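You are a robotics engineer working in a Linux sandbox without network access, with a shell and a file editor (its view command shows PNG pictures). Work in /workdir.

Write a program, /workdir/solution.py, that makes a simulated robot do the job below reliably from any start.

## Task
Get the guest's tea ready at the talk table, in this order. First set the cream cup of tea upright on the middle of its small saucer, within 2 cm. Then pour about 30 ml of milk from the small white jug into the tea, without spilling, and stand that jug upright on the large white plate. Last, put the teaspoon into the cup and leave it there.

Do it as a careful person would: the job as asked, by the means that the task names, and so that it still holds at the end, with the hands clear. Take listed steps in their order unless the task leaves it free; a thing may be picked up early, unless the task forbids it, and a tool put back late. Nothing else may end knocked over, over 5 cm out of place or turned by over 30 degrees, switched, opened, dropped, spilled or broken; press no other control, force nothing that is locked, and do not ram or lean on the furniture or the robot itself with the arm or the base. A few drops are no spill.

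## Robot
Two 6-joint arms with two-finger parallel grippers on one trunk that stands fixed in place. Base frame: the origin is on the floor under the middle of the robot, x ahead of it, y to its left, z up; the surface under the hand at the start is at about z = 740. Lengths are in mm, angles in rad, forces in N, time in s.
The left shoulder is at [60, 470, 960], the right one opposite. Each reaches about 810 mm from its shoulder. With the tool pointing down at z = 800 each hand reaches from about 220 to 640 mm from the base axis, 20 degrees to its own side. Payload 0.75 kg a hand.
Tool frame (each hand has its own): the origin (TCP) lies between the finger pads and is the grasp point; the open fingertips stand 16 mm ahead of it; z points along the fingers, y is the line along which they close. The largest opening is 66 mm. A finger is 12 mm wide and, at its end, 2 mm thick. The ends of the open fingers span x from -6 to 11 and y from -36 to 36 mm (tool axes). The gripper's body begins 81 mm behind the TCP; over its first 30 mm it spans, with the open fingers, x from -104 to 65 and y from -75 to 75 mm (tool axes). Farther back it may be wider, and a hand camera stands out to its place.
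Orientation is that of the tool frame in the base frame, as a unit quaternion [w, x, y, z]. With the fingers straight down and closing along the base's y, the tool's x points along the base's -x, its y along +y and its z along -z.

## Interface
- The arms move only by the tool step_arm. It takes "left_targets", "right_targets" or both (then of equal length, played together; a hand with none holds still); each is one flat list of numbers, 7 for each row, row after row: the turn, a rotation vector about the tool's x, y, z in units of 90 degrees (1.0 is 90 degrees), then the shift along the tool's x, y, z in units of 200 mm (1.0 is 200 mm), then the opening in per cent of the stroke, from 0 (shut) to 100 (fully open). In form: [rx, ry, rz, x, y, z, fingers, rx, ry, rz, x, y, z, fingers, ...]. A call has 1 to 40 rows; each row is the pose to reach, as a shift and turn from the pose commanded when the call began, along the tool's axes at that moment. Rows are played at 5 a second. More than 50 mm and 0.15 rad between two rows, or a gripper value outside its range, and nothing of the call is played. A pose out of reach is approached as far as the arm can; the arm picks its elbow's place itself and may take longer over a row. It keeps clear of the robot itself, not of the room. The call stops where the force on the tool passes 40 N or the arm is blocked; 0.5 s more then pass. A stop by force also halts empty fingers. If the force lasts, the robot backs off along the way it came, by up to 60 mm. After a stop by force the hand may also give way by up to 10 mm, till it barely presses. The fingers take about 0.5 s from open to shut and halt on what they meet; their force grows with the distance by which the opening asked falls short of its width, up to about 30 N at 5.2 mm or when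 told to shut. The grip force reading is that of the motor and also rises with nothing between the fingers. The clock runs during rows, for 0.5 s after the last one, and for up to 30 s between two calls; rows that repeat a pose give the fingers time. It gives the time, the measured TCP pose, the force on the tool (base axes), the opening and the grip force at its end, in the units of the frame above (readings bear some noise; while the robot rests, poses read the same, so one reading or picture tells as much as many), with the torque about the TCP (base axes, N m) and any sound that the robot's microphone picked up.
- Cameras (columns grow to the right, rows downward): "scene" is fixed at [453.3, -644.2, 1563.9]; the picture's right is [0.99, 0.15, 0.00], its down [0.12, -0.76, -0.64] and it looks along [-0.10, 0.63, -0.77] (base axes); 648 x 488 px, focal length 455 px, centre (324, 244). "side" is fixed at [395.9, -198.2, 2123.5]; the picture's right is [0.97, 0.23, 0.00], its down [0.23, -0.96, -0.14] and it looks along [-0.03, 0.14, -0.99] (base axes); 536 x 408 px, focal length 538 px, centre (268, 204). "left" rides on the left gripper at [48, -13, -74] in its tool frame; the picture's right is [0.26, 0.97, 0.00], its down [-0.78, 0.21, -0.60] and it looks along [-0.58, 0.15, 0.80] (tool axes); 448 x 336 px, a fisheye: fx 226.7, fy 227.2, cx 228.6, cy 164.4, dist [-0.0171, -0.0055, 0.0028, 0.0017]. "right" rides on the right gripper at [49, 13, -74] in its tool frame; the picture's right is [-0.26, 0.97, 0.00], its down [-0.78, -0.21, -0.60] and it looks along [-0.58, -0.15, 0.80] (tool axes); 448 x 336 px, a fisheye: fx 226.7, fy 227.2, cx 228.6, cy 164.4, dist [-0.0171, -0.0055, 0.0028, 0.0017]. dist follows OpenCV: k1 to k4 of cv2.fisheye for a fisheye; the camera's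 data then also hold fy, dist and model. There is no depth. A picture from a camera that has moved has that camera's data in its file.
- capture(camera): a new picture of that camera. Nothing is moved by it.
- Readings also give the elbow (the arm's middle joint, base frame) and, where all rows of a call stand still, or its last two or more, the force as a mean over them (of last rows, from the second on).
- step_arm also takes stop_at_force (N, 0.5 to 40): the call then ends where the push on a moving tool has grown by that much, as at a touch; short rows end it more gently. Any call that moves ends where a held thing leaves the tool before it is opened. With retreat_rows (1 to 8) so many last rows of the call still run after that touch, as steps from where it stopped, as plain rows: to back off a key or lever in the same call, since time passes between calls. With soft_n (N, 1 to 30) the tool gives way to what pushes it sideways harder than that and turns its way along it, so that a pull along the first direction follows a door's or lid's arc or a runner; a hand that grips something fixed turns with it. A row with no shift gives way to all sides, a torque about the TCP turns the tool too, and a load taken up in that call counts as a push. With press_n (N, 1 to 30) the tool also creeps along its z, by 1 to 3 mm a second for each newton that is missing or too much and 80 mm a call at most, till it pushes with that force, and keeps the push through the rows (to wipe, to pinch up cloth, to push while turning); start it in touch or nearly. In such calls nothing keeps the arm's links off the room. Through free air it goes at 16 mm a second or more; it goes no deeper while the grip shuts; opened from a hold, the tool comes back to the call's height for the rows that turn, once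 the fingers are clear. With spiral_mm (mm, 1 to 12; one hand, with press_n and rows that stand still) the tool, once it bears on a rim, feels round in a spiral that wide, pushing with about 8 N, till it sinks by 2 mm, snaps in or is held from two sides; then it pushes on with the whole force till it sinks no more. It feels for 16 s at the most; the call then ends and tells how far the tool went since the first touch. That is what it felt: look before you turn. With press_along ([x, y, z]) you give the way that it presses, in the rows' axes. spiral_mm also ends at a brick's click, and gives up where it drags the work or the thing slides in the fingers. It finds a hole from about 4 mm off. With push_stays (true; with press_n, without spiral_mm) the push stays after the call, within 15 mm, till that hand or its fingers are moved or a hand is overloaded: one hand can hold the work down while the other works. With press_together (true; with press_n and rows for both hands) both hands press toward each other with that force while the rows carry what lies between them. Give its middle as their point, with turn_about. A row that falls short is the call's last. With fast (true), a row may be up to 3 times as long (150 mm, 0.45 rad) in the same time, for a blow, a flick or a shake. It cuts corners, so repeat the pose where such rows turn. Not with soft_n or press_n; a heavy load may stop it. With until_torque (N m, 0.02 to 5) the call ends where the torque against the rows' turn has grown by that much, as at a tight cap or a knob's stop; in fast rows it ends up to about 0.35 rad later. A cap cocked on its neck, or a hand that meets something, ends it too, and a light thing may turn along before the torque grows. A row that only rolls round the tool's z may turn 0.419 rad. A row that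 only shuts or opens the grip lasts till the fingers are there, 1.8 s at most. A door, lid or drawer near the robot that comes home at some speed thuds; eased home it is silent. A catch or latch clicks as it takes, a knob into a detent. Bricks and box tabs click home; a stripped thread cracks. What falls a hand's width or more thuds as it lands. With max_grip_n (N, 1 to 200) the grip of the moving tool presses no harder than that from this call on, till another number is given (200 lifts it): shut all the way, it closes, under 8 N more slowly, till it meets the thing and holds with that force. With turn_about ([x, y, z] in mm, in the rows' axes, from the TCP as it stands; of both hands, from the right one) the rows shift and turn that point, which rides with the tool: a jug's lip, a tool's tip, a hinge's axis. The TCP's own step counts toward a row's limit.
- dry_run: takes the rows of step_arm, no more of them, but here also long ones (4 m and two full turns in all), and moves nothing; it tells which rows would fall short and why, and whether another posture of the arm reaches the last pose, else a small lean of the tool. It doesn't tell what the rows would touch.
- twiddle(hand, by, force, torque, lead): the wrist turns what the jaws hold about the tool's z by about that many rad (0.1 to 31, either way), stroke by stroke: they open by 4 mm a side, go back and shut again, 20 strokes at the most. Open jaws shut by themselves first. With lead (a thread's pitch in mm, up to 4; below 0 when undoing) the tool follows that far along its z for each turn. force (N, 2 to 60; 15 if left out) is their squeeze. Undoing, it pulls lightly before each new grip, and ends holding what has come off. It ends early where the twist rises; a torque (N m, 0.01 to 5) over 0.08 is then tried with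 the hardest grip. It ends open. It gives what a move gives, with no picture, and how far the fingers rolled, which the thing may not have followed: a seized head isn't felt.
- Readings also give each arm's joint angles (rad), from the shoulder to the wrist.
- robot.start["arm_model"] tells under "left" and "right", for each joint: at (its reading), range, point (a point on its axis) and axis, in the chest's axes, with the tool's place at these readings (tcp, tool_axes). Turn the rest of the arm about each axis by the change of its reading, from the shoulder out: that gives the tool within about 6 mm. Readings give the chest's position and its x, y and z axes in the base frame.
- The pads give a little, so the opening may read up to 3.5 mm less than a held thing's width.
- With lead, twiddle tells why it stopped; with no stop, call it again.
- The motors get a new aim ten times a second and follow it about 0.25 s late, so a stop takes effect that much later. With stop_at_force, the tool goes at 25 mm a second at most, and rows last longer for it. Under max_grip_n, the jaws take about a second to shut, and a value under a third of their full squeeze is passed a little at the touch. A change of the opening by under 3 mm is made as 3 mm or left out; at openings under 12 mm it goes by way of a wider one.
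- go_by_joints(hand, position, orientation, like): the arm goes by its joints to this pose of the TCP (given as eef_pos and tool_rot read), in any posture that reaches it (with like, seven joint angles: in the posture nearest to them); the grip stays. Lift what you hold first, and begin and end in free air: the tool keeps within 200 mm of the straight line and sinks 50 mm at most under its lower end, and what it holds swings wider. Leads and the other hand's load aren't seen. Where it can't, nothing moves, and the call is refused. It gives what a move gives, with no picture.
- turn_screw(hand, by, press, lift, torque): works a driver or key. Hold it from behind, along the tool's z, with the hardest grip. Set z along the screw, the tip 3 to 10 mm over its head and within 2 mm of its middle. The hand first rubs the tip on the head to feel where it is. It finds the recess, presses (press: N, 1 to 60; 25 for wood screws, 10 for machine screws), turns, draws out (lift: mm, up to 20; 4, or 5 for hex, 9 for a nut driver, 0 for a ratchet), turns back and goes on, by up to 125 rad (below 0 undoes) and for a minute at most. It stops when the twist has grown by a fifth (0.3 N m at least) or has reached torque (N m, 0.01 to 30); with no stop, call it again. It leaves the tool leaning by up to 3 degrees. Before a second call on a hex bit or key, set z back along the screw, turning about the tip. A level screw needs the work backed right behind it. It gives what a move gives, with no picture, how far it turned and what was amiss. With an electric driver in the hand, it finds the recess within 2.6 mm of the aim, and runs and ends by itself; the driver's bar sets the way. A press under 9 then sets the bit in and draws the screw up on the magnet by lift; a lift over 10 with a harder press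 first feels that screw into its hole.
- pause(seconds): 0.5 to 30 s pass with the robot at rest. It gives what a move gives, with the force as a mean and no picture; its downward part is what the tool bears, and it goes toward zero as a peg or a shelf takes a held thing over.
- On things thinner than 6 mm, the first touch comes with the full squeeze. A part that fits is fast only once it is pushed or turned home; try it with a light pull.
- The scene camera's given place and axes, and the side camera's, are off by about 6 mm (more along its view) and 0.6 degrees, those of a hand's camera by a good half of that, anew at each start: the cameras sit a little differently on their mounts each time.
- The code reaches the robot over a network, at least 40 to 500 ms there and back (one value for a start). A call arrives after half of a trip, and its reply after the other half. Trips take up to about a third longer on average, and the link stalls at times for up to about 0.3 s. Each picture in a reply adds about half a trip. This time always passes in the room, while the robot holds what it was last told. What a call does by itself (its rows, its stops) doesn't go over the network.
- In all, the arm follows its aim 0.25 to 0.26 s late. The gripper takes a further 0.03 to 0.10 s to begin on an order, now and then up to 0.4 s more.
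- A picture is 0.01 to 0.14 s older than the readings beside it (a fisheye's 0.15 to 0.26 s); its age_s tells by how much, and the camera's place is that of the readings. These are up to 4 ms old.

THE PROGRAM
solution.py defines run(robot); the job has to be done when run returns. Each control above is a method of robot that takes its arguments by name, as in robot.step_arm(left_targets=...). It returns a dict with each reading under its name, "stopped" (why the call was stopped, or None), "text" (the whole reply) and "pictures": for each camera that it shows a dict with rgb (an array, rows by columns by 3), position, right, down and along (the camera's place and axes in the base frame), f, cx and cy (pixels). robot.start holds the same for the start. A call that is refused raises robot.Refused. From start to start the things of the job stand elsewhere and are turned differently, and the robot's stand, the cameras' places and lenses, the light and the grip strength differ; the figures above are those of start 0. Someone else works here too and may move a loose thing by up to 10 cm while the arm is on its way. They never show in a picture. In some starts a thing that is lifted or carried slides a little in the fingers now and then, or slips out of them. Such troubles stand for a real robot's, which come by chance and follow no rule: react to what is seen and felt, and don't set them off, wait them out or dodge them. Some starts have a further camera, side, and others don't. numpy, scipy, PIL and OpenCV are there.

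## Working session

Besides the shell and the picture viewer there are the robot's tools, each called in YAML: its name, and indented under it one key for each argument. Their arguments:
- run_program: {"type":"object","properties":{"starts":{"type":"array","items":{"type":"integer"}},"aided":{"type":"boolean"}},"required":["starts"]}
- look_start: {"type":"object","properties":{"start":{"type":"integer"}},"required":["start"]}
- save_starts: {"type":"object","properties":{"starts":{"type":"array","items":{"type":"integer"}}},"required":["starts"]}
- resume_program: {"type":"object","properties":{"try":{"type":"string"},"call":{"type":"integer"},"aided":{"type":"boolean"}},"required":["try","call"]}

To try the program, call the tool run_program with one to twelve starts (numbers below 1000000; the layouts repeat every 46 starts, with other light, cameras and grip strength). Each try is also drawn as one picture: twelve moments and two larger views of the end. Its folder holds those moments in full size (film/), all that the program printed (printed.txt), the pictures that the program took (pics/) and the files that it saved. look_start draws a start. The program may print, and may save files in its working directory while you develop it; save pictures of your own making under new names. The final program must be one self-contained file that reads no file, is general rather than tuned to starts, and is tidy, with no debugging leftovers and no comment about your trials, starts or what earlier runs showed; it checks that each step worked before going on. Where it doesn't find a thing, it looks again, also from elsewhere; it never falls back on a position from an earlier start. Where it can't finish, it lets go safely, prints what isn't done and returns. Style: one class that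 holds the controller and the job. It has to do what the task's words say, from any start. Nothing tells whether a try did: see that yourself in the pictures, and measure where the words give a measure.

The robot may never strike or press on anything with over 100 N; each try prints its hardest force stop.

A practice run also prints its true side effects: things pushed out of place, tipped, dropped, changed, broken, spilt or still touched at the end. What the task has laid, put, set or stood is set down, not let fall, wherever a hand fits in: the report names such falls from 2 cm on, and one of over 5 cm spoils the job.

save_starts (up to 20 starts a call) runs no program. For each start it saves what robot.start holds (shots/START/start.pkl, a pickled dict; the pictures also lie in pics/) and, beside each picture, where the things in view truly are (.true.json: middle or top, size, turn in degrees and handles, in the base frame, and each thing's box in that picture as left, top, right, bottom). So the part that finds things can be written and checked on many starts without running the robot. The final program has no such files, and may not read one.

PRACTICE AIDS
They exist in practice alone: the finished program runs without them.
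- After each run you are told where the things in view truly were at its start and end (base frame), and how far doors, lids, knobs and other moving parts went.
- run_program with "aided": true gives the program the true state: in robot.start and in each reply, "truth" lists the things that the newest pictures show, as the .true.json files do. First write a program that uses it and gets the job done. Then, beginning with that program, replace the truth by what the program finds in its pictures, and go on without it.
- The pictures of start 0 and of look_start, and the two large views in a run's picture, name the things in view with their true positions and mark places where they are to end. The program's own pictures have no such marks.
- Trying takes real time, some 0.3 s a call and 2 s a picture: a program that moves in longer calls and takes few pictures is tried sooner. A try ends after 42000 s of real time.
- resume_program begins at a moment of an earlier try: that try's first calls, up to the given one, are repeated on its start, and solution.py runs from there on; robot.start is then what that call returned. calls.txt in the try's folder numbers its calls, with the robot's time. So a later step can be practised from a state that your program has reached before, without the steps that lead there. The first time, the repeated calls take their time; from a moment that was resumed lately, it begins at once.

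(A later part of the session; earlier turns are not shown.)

```bash
cd /workdir; cat src/a_geom.py src/d_arm.py src/d_grips.py
```

```text
"""Tea service: cup on its saucer, 30 ml of milk, jug on the plate, spoon in the cup.

Outlines of the things are matched to the edges in each picture. One filter estimates from
these matches where the things are and how far the cameras and the arms are off their readings.
Lengths are in mm and angles in rad. A pose is a 4 x 4 matrix; most helpers also take stacks.
"""
from contextlib import contextmanager, suppress
from itertools import islice
from types import SimpleNamespace as Record

import cv2
import numpy as np
from scipy.interpolate import CubicSpline, PchipInterpolator
from scipy.spatial import cKDTree
from scipy.spatial.transform import Rotation

DEG = np.pi / 180
UP = np.array([0.0, 0.0, 1.0])
TABLE = 740.0


# ---------------------------------------------------------------- poses

def norm(v):
    return np.linalg.norm(v, axis=-1)


def unit(v):
    return v / (norm(v)[..., None] + 1e-12)


def rot(v):
    return cv2.Rodrigues(np.asarray(v, float))[0]


def rot_about(axis, angle):
    i, j = (axis + 1) % 3, (axis + 2) % 3
    R = np.zeros(np.shape(angle) + (3, 3))
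    R[..., axis, axis] = 1
    R[..., i, i] = R[..., j, j] = np.cos(angle)
    R[..., j, i], R[..., i, j] = np.sin(angle), -np.sin(angle)
    return R


def rot_x(angle):
    return rot_about(0, angle)


def rot_y(angle):
    return rot_about(1, angle)


def rot_z(angle):
    return rot_about(2, angle)


def rot_vector(R):
    return Rotation.from_matrix(R).as_rotvec()


def transposed(R):
    return np.swapaxes(R, -1, -2)


def pose(R=np.eye(3), p=(0, 0, 0)):
    T = np.zeros(np.broadcast_shapes(R.shape[:-2], np.shape(p)[:-1]) + (4, 4))
    T[..., :3, :3], T[..., :3, 3], T[..., 3, 3] = R, p, 1
    return T


def inverse(T):
    R = transposed(T[..., :3, :3])
    return pose(R, -(R @ T[..., :3, 3:])[..., 0])


def apply(T, points):
    points = np.asarray(points, float)
    shift = T[..., :3, 3] if points.ndim == 1 else T[..., None, :3, 3]
    return points @ transposed(T[..., :3, :3]) + shift


def shifted(T, by):
    return pose(T[..., :3, :3], T[..., :3, 3] + by)


def nudged(T, twist):
    """T turned about its own origin and shifted, both in the axes it is given in."""
    return pose(rot(twist[:3]) @ T[:3, :3], T[:3, 3] + twist[3:])


def twist_between(A, B):
    return np.r_[rot_vector(B[:3, :3] @ A[:3, :3].T), B[:3, 3] - A[:3, 3]]


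def heading(v):
    return np.arctan2(v[..., 1], v[..., 0])


def level(a):
    return np.stack([np.cos(a), np.sin(a), 0 * a], -1)


def wrap(a):
    return (a + np.pi) % (2 * np.pi) - np.pi


def tilt_of(T):
    return np.arccos(np.clip(T[..., 2, 2], -1, 1))


def pointing(azimuth, pitch):
    """Tool axes with level jaws, the fingers heading to azimuth and pitch below level."""
    return rot_z(azimuth) @ rot_y(pitch + np.pi / 2)


def grid(*axes):
    return [axis.ravel() for axis in np.meshgrid(*axes, indexing="ij")]


def eased(count):
    return (1 - np.cos(np.linspace(0, np.pi, count + 1))) / 2


# ---------------------------------------------------------------- the arms

HANDS = {"left": -1.0, "right": 1.0}
UPPER_ARM = np.array([60.0, 0.0, 300.0])
FOREARM, WRIST_TO_TCP = 300.0, 199.8
JOINTS_LOW = np.array([-1.5, -1.0, 0.6, -2.6, 0.25, -2.85])
JOINTS_HIGH = np.array([2.2, 1.12, 2.7, 2.6, 2.08, 2.85])


def other_than(hand):
    return "left" if hand == "right" else "right"


def shoulder(hand):
    return np.array([60.0, -470.0 * HANDS[hand], 960.0])


def parked(hand):
    """Out of the other arm's way and of the fixed cameras' view of the table."""
    return pose(pointing(-20 * DEG * HANDS[hand], 90 * DEG), [255, -560 * HANDS[hand], 1030])


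def arm_frames(hand, q):
    """The tool's pose, and each joint's axis and a point on it."""
    side = HANDS[hand]
    upper = rot_z(side * q[..., 0]) @ rot_y(q[..., 1])
    fore = upper @ rot_y(q[..., 2] - np.pi / 2) @ rot_x(side * q[..., 3])
    tool = fore @ rot_y(q[..., 4]) @ rot_x(side * q[..., 5]) @ rot_y(np.pi / 2)
    elbow = shoulder(hand) + upper @ UPPER_ARM
    wrist = elbow + FOREARM * fore[..., 0]
    base = shoulder(hand) + 0 * elbow
    axes = [side * UP + 0 * elbow, upper[..., 1], upper[..., 1],
            side * fore[..., 0], fore[..., 1], side * tool[..., 2]]
    return (pose(tool, wrist + WRIST_TO_TCP * tool[..., 2]), np.stack(axes, -2),
            np.stack([base, base, elbow, wrist, wrist, wrist], -2))


def tool_pose(hand, q):
    return arm_frames(hand, q)[0]


def solve_arm(hand, T):
    """Joint angles for the tool's pose with the wrist bent down; NaN where out of reach."""
    side, upper = HANDS[hand], norm(UPPER_ARM)
    wrist = T[..., :3, 3] - WRIST_TO_TCP * T[..., :3, 2] - shoulder(hand)
    waist, far = heading(wrist), norm(wrist)
    rise = np.arcsin(wrist[..., 2] / far)
    far = np.where(far < upper + FOREARM, far, np.nan)
    lift = np.arccos((upper ** 2 + far ** 2 - FOREARM ** 2) / (2 * upper * far)) + rise
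    dip = np.arccos((FOREARM ** 2 + far ** 2 - upper ** 2) / (2 * FOREARM * far)) - rise
    lean = np.arctan2(UPPER_ARM[2], UPPER_ARM[0]) - lift
    M = transposed(rot_z(waist) @ rot_y(dip)) @ T[..., :3, :3] @ rot_y(-np.pi / 2)
    return np.stack([side * waist, lean, dip - lean + np.pi / 2,
                     side * np.arctan2(M[..., 1, 0], -M[..., 2, 0]),
                     np.arccos(np.clip(M[..., 0, 0], -1, 1)),
                     side * np.arctan2(M[..., 0, 1], M[..., 0, 2])], -1)


def joint_margin(q):
    room = np.minimum(q - JOINTS_LOW, JOINTS_HIGH - q) * [1, 1, 0.6, 1, 1, 1]
    return np.nan_to_num(room.min(-1), nan=-9)


def path_margin(q):
    """The least joint margin along each path; negative where the wrist would flip."""
    jump = np.nan_to_num(np.abs(np.diff(q, axis=-2))).max((-1, -2), initial=0)
    return np.where(jump < 0.7, joint_margin(q).min(-1), -9)


def joint_lags(hand, q, load):
    """How far weight and friction leave each joint off its command, turning back and forward."""
    T, axes, points = arm_frames(hand, q)
    masses = [(1, 0.9, (points[1] + points[2]) / 2), (2, 0.9, (points[2] + points[3]) / 2),
              (5, 0.9, apply(T, [-12, 0, -120])), (5, load, T[:3, 3])]
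    torque = 9.81e-3 * sum(mass * (np.cross(centre - points, -UP) * axes).sum(1)
                           * (np.arange(6) <= last) for last, mass, centre in masses)
    forward = [-0.17, 0.04 * torque[1], -0.2, -0.23, -0.15, -0.3]
    back = [0.18, 0.4 + 0.26 * torque[1], 0.7, 0.15, 0.3, 0.15]
    return np.array([back, forward]) * DEG


def stretched(q, load):
    """Whether friction would read as a collision if shoulder and elbow turned opposite ways."""
    return q[..., 2] < 0.97 + 0.4 * load


def resampled(path, run, along):
    return np.stack([np.interp(along, run, q) for q in path.T], 1)


def stairs(hand, path, load):
    """The path in legs; a stretched arm rises by one of shoulder and elbow, then sinks by the other."""
    step, far = np.diff(path, axis=0), stretched(path, load)
    opposed = (step[:, 1] * step[:, 2] < 0) & (far[:-1] | far[1:])
    legs, done = [], 0
    for first, last in np.flatnonzero(np.diff(np.r_[0, opposed, 0])).reshape(-1, 2):
        rise = (np.abs(path[last] - path[first])[1:3] * [2 * FOREARM, FOREARM]).min()
        if rise > 3:
            q = resampled(path, range(len(path)), np.linspace(first, last, 2 * int(rise / 25) + 3))
            tops = q[1::2].copy()
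            tops[:, 1:3] = np.minimum(q[:-1:2], q[2::2])[:, 1:3]
            T, _, points = arm_frames(hand, q[1::2])
            q[1::2] = solve_arm(hand, shifted(T, (arm_frames(hand, tops)[2] - points)[:, -1]))
            legs += [path[done:first + 1], *np.stack([q[:-1], q[1:]], 1)]
            done = last
    return [leg for leg in [*legs, path[done:]] if len(leg) > 1]


def slab(sections, spacing):
    """Points on a body given by rectangles: rows of z, x from, x to, y from, y to."""
    sections = np.array(sections, float)
    spans = np.ptp(sections[:, 0]), np.ptp(sections[:, 1:3]), np.ptp(sections[:, 3:])
    w, u, v = grid(*[np.linspace(0, 1, int(span / spacing) + 2) for span in spans])
    z = sections[0, 0] + w * spans[0]
    x0, x1, y0, y1 = [np.interp(z, sections[:, 0], column) for column in sections[:, 1:].T]
    on_face = (w % 1 == 0) | (u % 1 == 0) | (v % 1 == 0)
    return np.c_[x0 + u * (x1 - x0), y0 + v * (y1 - y0), z][on_face]


def finger_parts(width, spacing):
    """Convex parts of both fingers, in the tool's frame."""
    sections = [[-81, -26, 18, 7, 26], [-56, -27, 19, 7, 26], [-47, -25, 27, 6.5, 26],
                [-36, -21, 20, 5, 23], [-8, -11, 13, 2.5, 13], [17, -2, 8, 0, 2.3]]
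    parts = [slab(sections[i:j], spacing) + [0, width / 2, 0] for i, j in ((0, 4), (3, 6))]
    return parts + [part * [1, -1, 1] for part in parts]


def finger_shape(width):
    """The finger edges that a hand's own camera sees against the room."""
    outer = CubicSpline([0, 0.5, 1], [[8, 2.2, 16.9], [12.9, 13.1, -8], [17.5, 22.2, -30]])
    edges = [outer(np.linspace(1, 0.05, 38)), np.linspace([7.1, 0, 16.9], [-0.8, 0, 16.9], 10),
             np.linspace([-2.1, 0.1, 15.8], [-25.9, 6.7, -50], 59)]
    return thing([0, 1], [0, 0], [band((edge + [0, width / 2, 0]) * [1, side, 1], 0, (side,), (1,))
                                  for side in (1, -1) for edge in edges])


HAND_PARTS = [slab([[-111, -30, 30, -75, 75], [-81, -30, 30, -75, 75]], 25),
              slab([[-115, -104, 0, -40, 40], [-78, -104, 0, -40, 40]], 25),
              slab([[-125, 20, 68, -35, 35], [-68, 30, 68, -35, 35]], 25),
              slab([[-225, -35, 35, -35, 35], [-111, -45, 45, -45, 45]], 35)]
LINK = slab([[0, -35, 35, -35, 35], [300, -35, 35, -35, 35]], 40)


def arm_parts(hand, q):
    """Convex parts of the arm behind the fingers, in the base frame."""
    T, axes, points = arm_frames(hand, q)
    parts = [apply(T, part) for part in HAND_PARTS]
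    for joint in (1, 2):
        along = unit(points[..., joint + 1, :] - points[..., joint, :])
        R = np.stack([np.cross(axes[..., joint, :], along), axes[..., joint, :], along], -1)
        parts.append(apply(pose(R, points[..., joint, :]), LINK))
    return parts


def stride(hand, path):
    """Length of each step of a joint path, a rad of turn counting as 300 mm."""
    T = tool_pose(hand, path)
    turn = norm(rot_vector(transposed(T[:-1, :3, :3]) @ T[1:, :3, :3]))
    joint = np.abs(np.diff(path, axis=0)).max(1)
    return np.maximum(norm(np.diff(T[:, :3, 3], axis=0)), 300 * np.maximum(turn, joint))


def blend(A, B, count=12):
    """Poses along the straight way from A to B."""
    twist = twist_between(A, B)
    return np.array([nudged(A, share * twist) for share in np.linspace(0, 1, count)])


def rising(hand, q, by):
    """The joint path straight up, or up and toward the shoulder where the arm is too short."""
    T = tool_pose(hand, q)
    inward = level(heading(shoulder(hand) - T[:3, 3]))
    for back in (0, 0.3, 0.8):
        path = solve_arm(hand, blend(T, shifted(T, by * (UP + back * inward)), 6))
        if joint_margin(path).min() >= min(0, joint_margin(q)) - 0.05:
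            return path
    return q[None]


def gap_to_room(points):
    """Distance from the table, the robot's own platform and whatever stands at the ends."""
    x, y, z = np.moveaxis(points, -1, 0)
    platform = np.maximum(x - 182, z - 836)
    ends = np.maximum(np.maximum(450 - np.abs(y), 400 - x), z - 990)
    return np.minimum(z - TABLE, np.minimum(platform, ends))


# ---------------------------------------------------------------- grasps and goals
# Grasps are tool poses in a thing's frame; all are entered and left from straight above.
# A goal is a table of a carried thing's poses, options by steps, set at another thing's place.

PAD = np.array([3.0, 0.0, 17.0])
LIFT, HOVER = 30.0, 65.0
DRY_TILT = 35 * DEG
POUR_TILTS = np.arange(0, 71, 5) * DEG


def lifted(T, heights):
    return shifted(T, np.multiply.outer(heights, UP))


def pinches(turns, tips, sags, costs, **hold):
    """Grasps with the fingertips at tips, as made and as they are once the thing hangs."""
    turns = np.concatenate([turns, turns @ rot_z(np.pi)])
    tips, sags = np.vstack([tips, tips]), np.vstack([sags, sags])
    hanging = Rotation.from_rotvec(sags).as_matrix() @ turns
    return Record(poses=pose(turns, tips - turns @ PAD), hanging=pose(hanging, tips - hanging @ PAD),
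                  costs=np.tile(costs, 2), **hold)


def wall_pinches(radius, rim, sectors, leans, **hold):
    """One finger inside the vessel and one outside; the more they lean, the less deep."""
    around, lean = grid(np.r_[sectors, -sectors] * DEG, np.unique(np.r_[leans, -leans]) * DEG)
    depth, along = np.interp(np.abs(lean), [25 * DEG, 45 * DEG], [20, 14]), level(around + np.pi / 2)
    tips = (radius * level(around) + np.outer(rim - depth, UP)
            + along * (depth * np.tan(lean) / 2)[:, None])
    return pinches(pointing(around + np.pi / 2, np.pi / 2 - lean), tips, 4.5 * DEG * along,
                   0.5 * (np.abs(lean) - 15 * DEG) ** 2, widths=(2.0, 10.0), **hold)


def stem_pinches():
    """Across the spoon's handle, with the fingertips just clear of the table."""
    lean, roll = grid(np.arange(-40, 41, 10) * DEG, np.array([-10, 0, 10]) * DEG)
    tips = np.c_[-28 + 0 * lean, 0 * lean, 0.8 + 5 * np.abs(np.sin(lean)) + 5 * np.abs(roll)]
    return pinches(rot_x(roll) @ pointing(0 * lean, np.pi / 2 - lean), tips, 0 * tips,
                   0.5 * lean ** 2 + 2 * np.abs(roll), widths=(1.5, 9.5), opening=24, mass=0.02)


def all_round(steps):
    return pose(rot_z(np.arange(24) * 15 * DEG))[:, None] @ steps


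def goal_at(on, steps, touching=(), watched=False):
    return Record(on=on, steps=steps, touching=touching, watched=watched)


def standing_on(dish, hover, seat):
    return goal_at(dish, all_round(lifted(pose(), [hover, seat])), [dish])


def pouring():
    """The jug from upright beside the cup through POUR_TILTS, its lip coming in over the rim."""
    tilts, out, up = np.array([[0, 12, 24, 36, 48, 60, 72], [86, 62, 38, 20, 13, 12, 12],
                               [50, 52, 52, 46, 36, 24, 15]])
    lip = PchipInterpolator(tilts * DEG, np.c_[out, 0 * out, CUP_RIM[1] + up])(POUR_TILTS)
    steps = pose(rot_y(-POUR_TILTS), lip - rot_y(-POUR_TILTS) @ LIP)
    belly, share = apply(steps, [0, 0, 32]), np.clip(2 - POUR_TILTS / DRY_TILT * 2, 0, 1)
    swung = [shifted(steps, apply(pose(rot_z(swing * share)), belly[:, None])[:, 0] - belly)
             for swing in np.array([0, -45, 45, -90, 90]) * DEG]
    return goal_at("cup", np.concatenate([all_round(steps) for steps in swung]), watched=True)


def dipping():
    """The spoon above the cup, and with its tip just off the bottom."""
    tips = np.array([[16, 0, CUP_RIM[1] + 18], [16, 0, 10]])
    steps = [all_round(pose(R, tips - R @ SPOON_TIP)) for R in rot_y(np.array([58, 66, 74]) * DEG)]
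    return goal_at("cup", np.concatenate(steps), ["cup", "saucer"])


def reach_of(hand, steps, grasps):
    """Least joint margin along the steps, for each grasp and each option."""
    return path_margin(solve_arm(hand, steps @ grasps[:, None, None]))


def safest(options, count):
    """The first of so many options that has no risk, or else the least risky one."""
    best = None
    for option in filter(None, islice(options, count)):
        if not best or option.risk < best.risk:
            best = option
        if not best.risk:
            break
    return best


def pour_tilt(jug):
    return np.arctan2(jug[2, 0], jug[2, 2])


GRASPS = dict(cup=wall_pinches(41.5, CUP_RIM[1], np.arange(40, 180, 10), np.r_[10:41:10, 45],
                               opening=30, mass=0.35),
              jug=wall_pinches(28.5, LIP[2], np.arange(40, 111, 10), np.arange(0, 41, 10),
                               opening=22, mass=0.37),
              spoon=stem_pinches())
SEATS = dict(cup=standing_on("saucer", 31, 5.0), jug=standing_on("plate", 35, 5.5))
POURING, DIPPING, ON_TABLE = pouring(), dipping(), standing_on(None, LIFT, 0)
```

```bash
cd /workdir; cat src/f_motion.py src/g_plan.py
```

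```text
    # ------------------------------------------------------------ moving

    def cloud(self, hand, path):
        """Points on the arm, its fingers and its load at each posture."""
        front = finger_parts(self.width(hand), 14)
        front += [apply(self.value[name], skin(self.shapes[name])) for name in self.held_by(hand)]
        parts = arm_parts(hand, path) + [apply(tool_pose(hand, path), np.vstack(front))]
        return np.concatenate(parts, -2)

    def clearance(self, hand, path, width=None, touching=()):
        """Least gap around the arm and its load at each posture.

        The load, or else the fingers, may meet the things named in touching, and the table.
        """
        T, held = tool_pose(hand, path), self.held_by(hand)
        parts = [np.concatenate(arm_parts(hand, path), -2),
                 apply(T, np.vstack(finger_parts(width or self.width(hand), 14)))]
        parts += [apply(T @ self.value[name], skin(self.shapes[name])) for name in held]
        gap = gap_to_room(np.concatenate(parts[:1] if touching else parts, -2)).min(-1)
        for name in set(self.known()) - set(held):
            points = np.concatenate(parts[:-1] if name in touching else parts, -2)
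            place, wary = self.where(name), 12 if name == "glass" else 0
            near = norm(points - place[:3, 3]).min(-1) < 220
            gap[near] = np.minimum(gap[near],
                                   gap_to(self.shapes[name], place, points[near]).min(-1) - wary)
        return gap

    def send(self, hand, commands):
        """Play the commanded poses."""
        arm = self.arms[hand]
        for part in np.split(commands, range(40, len(commands), 40)):
            steps = inverse(arm.command) @ part
            rows = np.c_[rot_vector(steps[:, :3, :3]) / (90 * DEG), steps[:, :3, 3] / 200,
                         np.full(len(steps), arm.grip)]
            before = self.read_joints(hand)
            self.views.clear()
            try:
                self.reading = self.robot.step_arm(**{f"{hand}_targets": rows.ravel().tolist()})
            except self.robot.Refused as refusal:
                raise Hitch(f"the {hand} arm refused a move: {refusal}") from refusal
            self.fade_play(hand, self.read_joints(hand) - before)
            arm.command = part[-1]
            if self.reading["stopped"]:
                arm.command = self.read_pose(hand)
                raise Hitch(f"the {hand} arm stopped: {self.reading['stopped']}")

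    def drive(self, hand, postures, learn=True):
        """Run through true postures, five a second, leading each joint by its known lag."""
        arm, at = self.arms[hand], self.read_joints(hand)
        commands, moved = [solve_arm(hand, arm.command)], np.zeros(6, bool)
        for goal in postures - self.joint_error(hand):
            step = goal - at
            moves = np.abs(step) > 0.0012
            arm.way = np.where(moves, np.sign(step), arm.way)
            at, moved = np.where(moves, goal, at), moved | moves
            if stretched(goal, arm.load) and arm.way[1] * arm.way[2] < 0:
                idle = 1 if 2 * abs(step[1]) < abs(step[2]) else 2
                arm.way[idle], moved[idle] = -0.5 * np.sign(arm.way[idle]), True
            shares = np.array([1 - arm.way, 1 + arm.way]) / 2
            lag = (shares * (joint_lags(hand, goal, arm.load) + arm.lag)).sum(0)
            command = np.where(moved, goal - lag, commands[-1])
            count = int(stride(hand, np.array([commands[-1], command]))[0] / 40) + 1
            commands += list(np.linspace(commands[-1], command, count + 1)[1:])
        self.send(hand, tool_pose(hand, np.array(commands[1:] + 3 * commands[-1:])))
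        if learn:
            missed = (shares == 1) * moved * (self.read_joints(hand) - goal)
            arm.lag = np.clip(arm.lag + 0.8 * missed, -1.2 * DEG, 1.2 * DEG)

    def settle(self, hand, T, within):
        """Take out the remaining error, sparing joints that would have to turn back."""
        weight = spread(1 / DEG ** 2, 1)
        for _ in range(4):
            here, axes, points = arm_frames(hand, self.joints(hand))
            miss = twist_between(here, T) * weight
            if norm(miss) < within:
                break
            effect = (np.c_[axes, np.cross(axes, here[:3, 3] - points)] * weight).T
            options = []
            for used in np.stack(grid(*[[0, 1]] * 6), 1):
                part = effect * used
                step = np.linalg.solve(part.T @ part + 400 * np.eye(6), part.T @ miss)
                scatter = np.where(step * self.arms[hand].way < 0, REVERSAL_SCATTER, 0.25) * used
                options.append((norm(miss - effect @ step) ** 2 + scatter @ scatter, step))
            step = min(options, key=lambda option: option[0])[1]
            if not step.any():
                break
            for leg in stairs(hand, self.joints(hand) + [0 * step, step], self.arms[hand].load):
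                self.drive(hand, leg[1:])

    def follow(self, hand, path, pace=35, within=3.0):
        """Follow a joint path at up to pace mm a row; within None ends it against something."""
        if path_margin(path) < min(-0.1, joint_margin(self.joints(hand)) - 0.02):
            raise Hitch(f"the way is out of the {hand} arm's reach")
        for leg in stairs(hand, path, self.arms[hand].load):
            run = np.r_[0, np.cumsum(stride(hand, leg) + 1e-6)]
            rows = int(1.57 * run[-1] / pace) + 2
            calls = rows // 34 + 1
            for call in range(calls):
                along = (call + eased(-(-rows // calls))[1:]) * run[-1] / calls
                self.drive(hand, resampled(leg, run, along), learn=within is not None)
        if within is not None:
            self.settle(hand, tool_pose(hand, path[-1]), within)

    def straight(self, hand, T, **options):
        self.follow(hand, solve_arm(hand, blend(self.where(hand), T)), **options)

    def route(self, hand, goal):
        """A joint path to the goal posture whose gap to everything widens away from both ends."""
        other = cKDTree(self.cloud(other_than(hand), self.joints(other_than(hand))))
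        best, least = None, np.inf
        for leave, arrive in sorted(zip(*grid(*[[0, 50, 100, 160, 230]] * 2)), key=sum):
            out, back = rising(hand, self.joints(hand), leave), rising(hand, goal, arrive)[::-1]
            path = np.vstack([out, np.linspace(out[-1], back[0], 30), back])
            apart = other.query(self.cloud(hand, path)[:, ::3], distance_upper_bound=100)[0]
            gap = np.minimum(self.clearance(hand, path), apart.min(1) - 30)
            run = np.r_[0, np.cumsum(norm(np.diff(tool_pose(hand, path)[:, :3, 3], axis=0)))]
            wanted = np.minimum(gap[0] + 0.4 * run, gap[-1] + 0.4 * (run[-1] - run)) - 3
            short = np.maximum(np.minimum(wanted, 40) - gap, 0).max()
            if short < least and gap.min() >= min(12, gap[0] - 2, gap[-1] - 2):
                best, least = path, short + 1e-3
            if least < 1:
                break
        return best

    def travel(self, hand, T, **options):
        path = self.route(hand, solve_arm(hand, T))
        if path is None:
            raise Hitch(f"the {hand} arm has no free way")
        self.follow(hand, path, **options)

    def carry_route(self, name, start, goal):
        """A clear joint path for a held thing from pose to pose; its risk grows with its height."""
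        hand, grasp = self.holder(name), inverse(self.value[name])
        ends = solve_arm(hand, np.array([start, goal]) @ grasp)
        needed = min(12, self.clearance(hand, ends, 12).min() - 2)
        share = np.linspace(0, 1, 31)
        hump = np.minimum(1, 6 * np.minimum(share, 1 - share))[:, None]
        bow = np.outer(np.sin(np.pi * share), level(heading((goal - start)[:3, 3]) + np.pi / 2))
        detours = sorted(zip(*grid([0, 8, 20, 55, 95, 135], [0, -40, 40, -90, 90, -150, 150])),
                         key=lambda detour: 5 * detour[0] + abs(detour[1]))
        turn = heading((goal @ inverse(start))[:3, 0])
        for spin in (turn, turn - np.copysign(2 * np.pi, turn)):
            direct = blend(start, pose(rot_z(-spin) @ goal[:3, :3], goal[:3, 3]), len(share))
            direct[:, :3, :3] = rot_z(spin * share) @ direct[:, :3, :3]
            for rise, aside in detours:
                path = solve_arm(hand, shifted(direct, rise * hump * UP + aside * bow) @ grasp)
                if (joint_margin(path).min() >= min(0, joint_margin(ends).min()) - 0.02
                        and np.abs(np.diff(path, axis=0)).max() < 0.5
                        and self.clearance(hand, path, 12).min() >= needed):
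                    return Record(path=path, risk=max(rise - 20, 0))
        return None

    def set_grip(self, hand, width):
        arm = self.arms[hand]
        arm.grip = float(np.clip(width / 0.66, 0, 100))
        self.send(hand, np.array([arm.command] * 3))

    def withdraw(self, hand):
        """Draw the empty fingers up from whatever they are at, and open them."""
        if self.width(hand) < 55:
            self.follow(hand, rising(hand, self.joints(hand), 55), pace=9, within=10)
            self.set_grip(hand, 66)

    def park(self, hand):
        self.withdraw(hand)
        if norm(twist_between(self.where(hand), parked(hand))) > 60:
            self.travel(hand, parked(hand), within=25)

    # ------------------------------------------------------------ planning

    def viewpoints(self, hand, target, distances, elevation, others):
        """Postures that show the target past the other arm's postures, the best first."""
        mount = self.value[f"{hand} camera"]
        azimuth, dip, roll, far = grid(np.arange(36) * 10 * DEG,
                                       elevation + np.arange(-16, 17, 8) * DEG,
                                       np.arange(8) * 45 * DEG, distances)
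        sight, ray = pointing(azimuth, dip) @ rot_z(roll), unit(mount[:3, 2] + UP)
        R = sight @ rot(unit(np.cross(ray, UP)) * np.arccos(ray[2]))
        q = solve_arm(hand, pose(R, target - far[:, None] * sight[:, :, 2] - R @ mount[:3, 3]))
        cost = (far / 60 + 4 * np.abs(dip - elevation) + 0.3 * np.abs(np.sin(roll))
                + 0.2 * np.abs(np.nan_to_num(q) - self.joints(hand)).sum(1))
        order = np.argsort(cost)
        order = order[joint_margin(q[order]) > 0.05]
        obstacles = cKDTree(self.cloud(other_than(hand), others).reshape(-1, 3))
        run = far[order, None] * np.linspace(0.1, 1, 20)
        aside = obstacles.query(target - run[..., None] * sight[order, None, :, 2],
                                distance_upper_bound=30)[0]
        for i in order[(aside > np.minimum(9 + 0.1 * run, 28)).all(1)]:
            if (obstacles.query(self.cloud(hand, q[i]), distance_upper_bound=40)[0].min() > 35
                    and self.clearance(hand, q[[i]])[0] > 20):
                yield Record(posture=q[i], risk=max(far[i] - 250, 0) / 3)

    def tea_viewpoints(self, watcher, pour):
        return self.viewpoints(watcher, self.where("cup")[:3, 3] + 80 * UP,
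                               [170, 205, 250, 300, 360, 430], 43 * DEG,
                               pour[POUR_TILTS > DRY_TILT - DEG])

    def go_to_any(self, hand, viewpoints):
        for viewpoint in islice(viewpoints, 6):
            path = self.route(hand, viewpoint.posture)
            if path is not None:
                self.follow(hand, path, within=12)
                return True
        return False

    def vantage(self, hand, target, elevation):
        return self.go_to_any(hand, self.viewpoints(hand, target, [260, 320, 400, 480], elevation,
                                                    self.joints(other_than(hand))))

    def steps_of(self, goal, hand=None):
        """The goal's options in place; what the other hand is to watch must not be in its way."""
        place = self.where(goal.on)[:3, 3]
        if not goal.watched:
            return shifted(goal.steps, place)
        side = heading(goal.steps[:, -1, :3, 3]) - heading(shoulder(other_than(hand)) - place)
        return shifted(goal.steps[np.abs(wrap(side)) > 40 * DEG], place)

    def way_to(self, name, start, goal, margin=-0.04, gap=2):
        """The easiest of the goal's options for a held thing: the path there, and its steps."""
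        def ways():
            for i in np.argsort(0.06 * effort - np.minimum(ease, 0.3)):
                if ease[i] <= margin or self.clearance(hand, q[i], 12, goal.touching).min() <= gap:
                    continue
                watch = next(self.tea_viewpoints(other_than(hand), q[i]), None) if goal.watched else None
                if watch or not goal.watched:
                    way = self.carry_route(name, start, steps[i, 0])
                    yield way and Record(path=way.path, steps=steps[i],
                                         risk=way.risk + (watch.risk if watch else 0))

        hand, grasp = self.holder(name), inverse(self.value[name])
        steps = self.steps_of(goal, hand)
        q = solve_arm(hand, steps @ grasp)
        ease = path_margin(q)
        effort = np.abs(np.nan_to_num(q[:, 0] - solve_arm(hand, start @ grasp))).sum(1)
        return safest(ways(), 4)

    def plan(self, name, *goals):
        """A hand and a grasp that take the standing thing through each goal in turn."""
        def tried(plan):
            with self.supposing(name, inverse(plan.hanging), plan.hand):
                start, plan.risk = descent[1], 0
                for goal in goals:
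                    way = self.way_to(name, start, goal, SPARE, 7)
                    if not way:
                        return None
                    start, plan.risk = way.steps[0], plan.risk + way.risk
            return plan

        family, descent = GRASPS[name], lifted(self.where(name), [HOVER, LIFT, 0])
        options = []
        for hand in HANDS:
            ease = reach_of(hand, descent[None], family.poses)[:, 0]
            for goal in goals:
                reach = reach_of(hand, self.steps_of(goal, hand), family.hanging[ease > 0]).max(1)
                ease[ease > 0] = np.minimum(ease[ease > 0], reach - SPARE)
            cost = family.costs - np.minimum(ease, 0.3) + self.random.uniform(0, 0.02, len(ease))
            options += [Record(cost=cost[i], hand=hand, grasp=family.poses[i], hanging=family.hanging[i])
                        for i in np.flatnonzero(ease > 0)]
        return safest((tried(plan) for plan in sorted(options, key=lambda plan: plan.cost)
                       if self.clearance(plan.hand, solve_arm(plan.hand, descent @ plan.grasp),
                                         family.opening, [name]).min() > 8), 30)

    def bare_table(self, name):
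        """The goal of standing the thing anywhere on the free middle of the table."""
        gaps = np.min([gap_to(self.shapes[other], self.where(other), FREE_SPOTS + 15 * UP)
                       for other in self.known() if other != name], 0)
        spots = FREE_SPOTS[gaps > min(norm(skin(self.shapes[name])[:, :2]).max() + 15, gaps.max() - 1)]
        return goal_at(None, np.concatenate([shifted(ON_TABLE.steps, spot) for spot in spots]),
                       ON_TABLE.touching)

    def relay(self, name, goal):
        """The way, or else the plan, to a stop on the table from where a new grasp reaches the goal."""
        def ease(hand, steps):
            """How easily one grasp serves both each stop and these steps."""
            able = reach_of(hand, steps, family.hanging).max(1, keepdims=True)
            return np.minimum(reach_of(hand, stops, family.poses[able[:, 0] > 0]),
                              able[able[:, 0] > 0]).max(0, initial=-1)

        def tried(i):
            stop = goal_at(None, stops[[i]], ON_TABLE.touching)
            with self.supposing(name, stops[i, -1]):
                onward = self.plan(name, goal)
            there = onward and (self.way_to(name, here, stop) if holder else self.plan(name, stop))
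            if there:
                there.risk += onward.risk
            return there

        family, holder, here = GRASPS[name], self.holder(name), self.where(name)
        stops = self.bare_table(name).steps
        arriving = ([reach_of(holder, stops, inverse(self.value[name])[None])[0]] if holder
                    else [ease(hand, here[None, None]) for hand in HANDS])
        leaving = [ease(hand, self.steps_of(goal, hand)) for hand in HANDS]
        both = np.minimum(np.minimum(np.max(arriving, 0), np.max(leaving, 0)), 0.25)
        order = np.argsort(norm(stops[:, -1, :3, 3] - here[:3, 3]) / 5000 - both)
        best = safest(map(tried, order[both[order] > 0][::3]), 12)
        if not best:
            raise Unfinished(f"no hand can take the {name} to the {goal.on}")
        return best
```

```bash
cd /workdir; cat src/h_job.py src/e_find.py
```

```text
    # ------------------------------------------------------------ taking and setting down

    def gripping(self, name):
        low, high = GRASPS[name].widths
        return low <= self.width(self.holder(name)) <= high

    def check_hold(self, name):
        """Look at a held thing, so that its place in the fingers is known again."""
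        self.look(self.holder(name))
        if not self.gripping(name):
            raise Hitch(f"the {name} left the fingers")

    def pick(self, name, plan):
        hand, planned = plan.hand, self.where(name)

        def above(height):
            return lifted(self.where(name), height) @ plan.grasp

        self.park(other_than(hand))
        self.travel(hand, above(HOVER), within=6)
        for height, pace in ((LIFT, 10), (0, 6)):
            if not self.confirm(name, hand, *self.fixed) or self.moved(name, planned) > NEAR:
                raise Hitch(f"the {name} is not where it was seen")
            if height:
                self.set_grip(hand, GRASPS[name].opening)
            self.straight(hand, above(height), pace=pace, within=1.5)
        self.look(hand)
        self.settle(hand, above(0), 2.0)
        self.set_grip(hand, 0)
        self.assume(name, inverse(self.where(hand)) @ self.where(name), spread(1, 1), hand)
        if not self.gripping(name):
            raise Hitch(f"the fingers missed the {name}")
        self.arms[hand].load = GRASPS[name].mass
        self.straight(hand, lifted(self.where(hand), LIFT), pace=6, within=6)
        self.check_hold(name)

    def move_held(self, name, place, **options):
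        self.straight(self.holder(name), place @ inverse(self.value[name]), **options)

    def carry(self, name, way):
        self.follow(self.holder(name), way.path, pace=14)
        self.check_hold(name)

    def let_go(self, name, place, deviation):
        """Open the fingers and draw them back from a thing that now rests near place."""
        hand = self.holder(name)
        self.assume(name, place, deviation)
        self.arms[hand].load = 0.0
        self.set_grip(hand, GRASPS[name].opening)
        self.withdraw(hand)

    def upright(self, name, z):
        T = self.where(name)
        return pose(rot_z(heading(T[:3, 0])), [*T[:2, 3], z])

    def set_down(self, name, place):
        hand = self.holder(name)
        self.move_held(name, lifted(place, 8), pace=6, within=2.5)
        self.check_hold(name)
        for depth in (1.5, 4, 7):
            self.move_held(name, lifted(place, -depth), pace=4, within=None)
            self.check_hold(name)
            if self.where(name)[2, 3] < place[2, 3] + 2.5:
                break
        self.let_go(name, self.upright(name, place[2, 3]), spread([1, 1, 5], [4, 4, 1]))
        self.look(hand)
        self.park(hand)

    def bring(self, name, goal, *later):
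        """Get the thing to the goal's first step, if need be by way of a stop on the table."""
        for _ in range(4):
            self.seek(goal.on)
            if not self.holder(name):
                self.seek(name)
                self.pick(name, later and self.plan(name, goal, *later) or self.plan(name, goal)
                          or self.relay(name, goal))
            self.look_around()
            aim, way = self.where(goal.on)[:3, 3], self.way_to(name, self.where(name), goal)
            if not way:
                way = self.relay(name, goal)
                self.carry(name, way)
                self.set_down(name, way.steps[-1])
                continue
            self.carry(name, way)
            self.seek(goal.on, self.holder(name))
            shift = self.where(goal.on)[:3, 3] - aim
            if norm(shift) < NEAR:
                return shifted(way.steps, shift)
        raise Hitch(f"the {name} did not get to the {goal.on}")

    # ------------------------------------------------------------ the job

    def seated(self, name):
        seat = self.steps_of(SEATS[name])[0, -1]
        return not self.holder(name) and norm((self.where(name) - seat)[:3, 3]) < 12

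    def seat(self, name):
        """Stand the cup on the middle of the saucer, or the jug on the plate."""
        goal = SEATS[name]
        if name not in self.value or goal.on not in self.value or not self.seated(name):
            self.set_down(name, self.bring(name, goal)[-1])
        self.seek(name)
        self.seek(goal.on)
        if not self.seated(name):
            raise Hitch(f"the {name} is off its {goal.on}")

    def tea_level(self, view, eye):
        """Height of the tea where it meets the far wall, seen from eye in the cup's frame."""
        z, around = np.arange(34, 66, 0.1), heading(-eye[:3, 3]) + np.linspace(-54, 54, 55) * DEG
        wall = (TEA_RADIUS * level(around) + z[:, None, None] * UP).reshape(-1, 3)
        uv, to_jug = project(view.picture, eye, wall), inverse(self.where("jug")) @ self.where("cup")
        seen = (in_sight(view, uv) & through_mouth(wall, eye[:3, 3], 4.5)
                & ~behind(self.shapes["jug"], apply(to_jug, wall), apply(to_jug, eye[:3, 3]), 8))
        colours = sample(blur(view.rgb, 0.5), uv.reshape(len(z), -1, 2))
        colours = np.ma.array(colours, mask=np.repeat(~seen, 3))
        steps = colours[16:] - colours[:-16]
        change = norm(np.ma.median(steps, 1).filled(0)) * (steps[..., 0].count(1) > 14)
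        z, peak = z[8:-8], change.argmax()
        if change[peak] < 7:
            raise Hitch("the tea's level cannot be seen")
        weight = np.maximum(change - 0.6 * change[peak], 0) * (np.abs(z - z[peak]) < 2.5)
        return weight @ z / weight.sum()

    def tilt_jug(self, steps, end, pace):
        """Tilt the jug along the pouring steps, from where it truly is."""
        hand, jug = self.holder("jug"), self.where("jug")
        share = np.clip(np.linspace(pour_tilt(jug), end, 12), 0, POUR_TILTS[-1]) / POUR_TILTS[1]
        index = np.minimum(share.astype(int), len(steps) - 2)
        poses = [nudged(steps[i], part * twist_between(steps[i], steps[i + 1]))
                 for i, part in zip(index, share - index)]
        astray = twist_between(poses[0], jug)
        poses = [nudged(T, left * astray) for T, left in zip(poses, np.linspace(1, 0, len(poses)))]
        self.follow(hand, solve_arm(hand, poses @ inverse(self.value["jug"])), pace=pace, within=9)

    def pour_watched(self, steps, watcher):
        """Tilt in small steps, while the other hand's camera reads how far the tea has risen.

        Stirred-up tea reads high, so the last word has a reading at rest.
        """
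        first = self.look(watcher, after=1.5)
        seen_from = inverse(self.where("cup")) @ self.where(f"{watcher} camera")
        self.shapes["cup"] = cup_shape()

        def measure(after):
            self.doubt_grip("jug", 1, 0.5)
            view = self.look(watcher, after)
            if view.match.get("cup", 0) < HELD_MATCH:
                raise Hitch("the cup is not to be seen")
            if view.match.get("jug", 0) < MATCH or not self.gripping("jug"):
                self.check_hold("jug")
            drift = inverse(stated_pose(first.picture)) @ stated_pose(view.picture)
            height = self.tea_level(view, seen_from @ drift)
            self.tea_before = self.tea_before or height
            self.poured = (height - self.tea_before) * ML_PER_MM

        measure(0)
        deepest = DRY_TILT
        for _ in range(3):
            while self.poured < MILK - 1.5 and deepest < POUR_TILTS[-1] - DEG:
                aim = deepest + np.clip((MILK - self.poured) / ML_PER_RAD, 0.8 * DEG, 4 * DEG)
                self.tilt_jug(steps, aim, 6)
                measure(2.5 if self.poured > 3 else 1.0)
                self.poured -= min(RIPPLE_ML, 0.25 * self.poured)
                deepest = max(deepest + 0.4 * DEG, pour_tilt(self.where("jug")))
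            self.tilt_jug(steps, DRY_TILT, 12)
            measure(2.5)
            if self.poured > MILK - 4.5:
                break

    def pour_milk(self):
        steps = self.bring("jug", POURING, SEATS["jug"])
        hand, watcher = self.holder("jug"), other_than(self.holder("jug"))
        try:
            self.tilt_jug(steps, DRY_TILT, 12)
            self.check_hold("jug")
            pour = np.nan_to_num(solve_arm(hand, steps @ inverse(self.value["jug"])))
            if not self.go_to_any(watcher, self.tea_viewpoints(watcher, pour)):
                raise Hitch("no camera can watch the tea")
            self.pour_watched(steps, watcher)
        finally:
            if self.gripping("jug"):
                if pour_tilt(self.where("jug")) > DRY_TILT + 4 * DEG:
                    self.tilt_jug(steps, DRY_TILT, 12)
                self.park(watcher)
                self.tilt_jug(steps, 0, 14)
        self.check_hold("jug")
        if self.poured < MILK - 6:
            raise Hitch(f"only {self.poured:.0f} ml of milk went into the tea")

    def add_spoon(self):
        steps = self.bring("spoon", DIPPING)
        hand = self.holder("spoon")
        self.move_held("spoon", steps[0], pace=7, within=3)
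        self.move_held("spoon", steps[-1], pace=7, within=None)
        if not self.gripping("spoon"):
            raise Hitch("the spoon left the fingers")
        leaning = rot_z(heading(steps[-1, :3, 0])) @ rot_y(52 * DEG)
        tip = apply(steps[-1], SPOON_TIP) + 6 * level(heading(steps[-1, :3, 0])) - 3 * UP
        self.let_go("spoon", pose(leaning, tip - leaning @ SPOON_TIP), spread([20, 20, 20], 8))
        seen = any(self.look(camera).match.get("spoon", 0) > MATCH for camera in (hand, *self.fixed))
        self.park(hand)
        if not seen:
            self.forget("spoon")
            raise Hitch("the spoon is not to be seen in the cup")

    def recover(self):
        """Open a hand that has lost its thing, lift one that has not, and park the free hands."""
        for hand in HANDS:
            for name in self.held_by(hand):
                if not self.gripping(name):
                    self.let_go(name, self.upright(name, TABLE + 2), spread([3, 3, 12], [12, 12, 3]))
                elif self.clearance(hand, self.joints(hand)[None])[0] < 15:
                    self.follow(hand, rising(hand, self.joints(hand), 20), pace=6, within=10)
            if not self.held_by(hand):
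                self.park(hand)

    def attempt(self, step):
        for turn in range(5):
            try:
                if turn:
                    self.recover()
                return step()
            except Hitch as hitch:
                reason = hitch
        raise Unfinished(reason)

    def put_things_down(self):
        for name in [name for hand in HANDS for name in self.held_by(hand)]:
            way = self.way_to(name, self.where(name), self.bare_table(name))
            if way:
                self.carry(name, way)
            self.set_down(name, way.steps[-1] if way else self.upright(name, TABLE))

    def run(self):
        steps = {"set the cup on its saucer": lambda: self.seat("cup"),
                 "pour 30 ml of milk into the tea": self.pour_milk,
                 "stand the jug on the plate": lambda: self.seat("jug"),
                 "put the spoon into the cup": self.add_spoon}
        try:
            self.attempt(self.survey)
            for words, step in list(steps.items()):
                self.attempt(step)
                del steps[words]
        except Unfinished as reason:
            with suppress(Unfinished):
                self.attempt(lambda: (self.recover(), self.put_things_down()))
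            print(f"Not done, as {reason}: {'; '.join(steps)}.")

    # ------------------------------------------------------------ finding

    def moved(self, name, place):
        """How far the thing is from place, a rad of turn counting as 40 mm where it shows."""
        twist = twist_between(place, self.where(name))
        return norm(np.r_[twist[3:5], 40 * twist[2] * self.shapes[name].turns])

    def aim_handle(self, views, name):
        """Turn the cup or jug to where the views show its handle, if that is clearly elsewhere."""
        place, turns = self.where(name), np.arange(-180, 180, 3) * DEG
        spot, yaws = place[:2, 3], heading(place[:3, 0]) + turns
        proof = sum(self.scan(view, name, spot, spot + 1, 2, yaws, place[2, 3])[1][:, 0]
                    for view in views)
        if proof.max() > proof[np.abs(turns) < 10 * DEG].max() + 0.035 / len(views) ** 2:
            self.value[name] = place @ pose(rot_z(turns[proof.argmax()]))
            self.doubt(name, spread([0, 0, 5], 0))

    def find_in(self, views, name, region, z=TABLE):
        """Search the region, and take a place that fits clearly better than the estimate."""
        def score(place, handicap):
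            with self.supposing(name, place):
                matches = [self.fit(view, [name]).get(name, 0.0) for view in views]
                return 0.7 * max(matches) + 0.3 * sum(matches) - handicap, matches, self.belief()

        def trial(place):
            handicap = 0.03 + 0.1 * sum(norm(place[:2, 3] - spot) < 25 for spot in self.empty[name])
            if before is not None and norm((place - before)[:2, 3]) > NEAR:
                handicap += 0.1
            elif before is not None and name in HANDLED:
                place = pose(before[:3, :3], place[:3, 3])
            return score(place, handicap)

        before = self.value.get(name)
        stayed = 0.0 if before is None else score(None, 0)[0]
        results = [trial(place) for view in views
                   for match, place in self.candidates(view, name, *region, z)
                   if match > 0.25 and (before is None or self.moved(name, place) > 4)]
        results = [result for result in results if result[0] > stayed and max(result[1]) > FOUND]
        if results:
            _, matches, belief = max(results, key=lambda result: result[0])
            self.believe(belief)
            for view, match in zip(views, matches):
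                view.match[name] = match
        if name in HANDLED and name in self.value and len(views) > 1:
            self.aim_handle(views, name)
        return bool(results)

    def confirm(self, name, *cameras):
        """Whether a camera shows the thing in its place. A new place takes a second camera."""
        for camera in cameras:
            view, place = self.look(camera), self.where(name)
            if self.shown(view, name, place) > SHOWN:
                if view.match.get(name, 0) < SURE:
                    self.find_in([view], name, (place[:2, 3] - 125, place[:2, 3] + 125), place[2, 3])
                if view.match.get(name, 0) > MATCH:
                    if name in HANDLED:
                        self.aim_handle([view], name)
                    if self.moved(name, place) < NEAR:
                        return True
        return False

    def look_around(self):
        """Catch up with whatever has been moved on the table."""
        for name in self.known():
            if name != "glass" and not self.holder(name):
                self.confirm(name, *self.fixed)

    def forget(self, name):
        self.empty[name].append(self.value.pop(name)[:2, 3])

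    def seek(self, name, *cameras):
        """Make sure of where a thing stands, if need be with a free hand's camera."""
        if name not in self.value:
            self.find_in([self.look(camera) for camera in self.fixed], name, WORK_AREA)
        elif self.confirm(name, *cameras, *self.fixed):
            return
        free = [hand for hand in HANDS if not self.held_by(hand)]
        for turn, lookout in enumerate([*LOOKOUTS, *LOOKOUTS]):
            place = self.where(name) if name in self.value else pose(p=lookout)
            hands = sorted(free, key=lambda hand: norm(place[:3, 3] - shoulder(hand)))
            elevation = (45, 65, 55)[turn % 3] * DEG
            hand = next((hand for hand in hands if self.vantage(hand, place[:3, 3], elevation)), None)
            if not hand:
                continue
            seen = name in self.value and self.confirm(name, hand)
            if not seen and name in self.value and self.moved(name, place) < NEAR:
                self.forget(name)
            if name not in self.value:
                self.find_in([self.look(camera) for camera in (hand, *self.fixed)], name, WORK_AREA)
            self.park(hand)
            if seen:
                return
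        raise Unfinished(f"the {name} was not found")

    def survey(self):
        """Find the things in the first pictures, then look again with the arms out of the way."""
        pictures = self.robot.start["pictures"]
        for hand in HANDS:
            self.fit(make_view(hand, pictures[hand]), ["fingers"])
        views = [self.view_of(camera, pictures[camera]) for camera in [*self.fixed, *HANDS]]
        for name in ("plate", "cup", "saucer", "jug"):
            self.find_in(views[:1], name, WORK_AREA)
        for view in views:
            self.fit(view, self.known())
        for name in ("glass", "spoon", "plate", "cup", "saucer", "jug"):
            self.find_in(views, name, WORK_AREA)
        for hand in HANDS:
            self.park(hand)
        for name in self.shapes:
            if self.look(self.fixed[0]).match.get(name, 0) < FOUND:
                self.find_in([self.look(camera) for camera in self.fixed], name, WORK_AREA)
        for name in self.shapes:
            if name not in self.value and name != "glass":
                self.seek(name)
```

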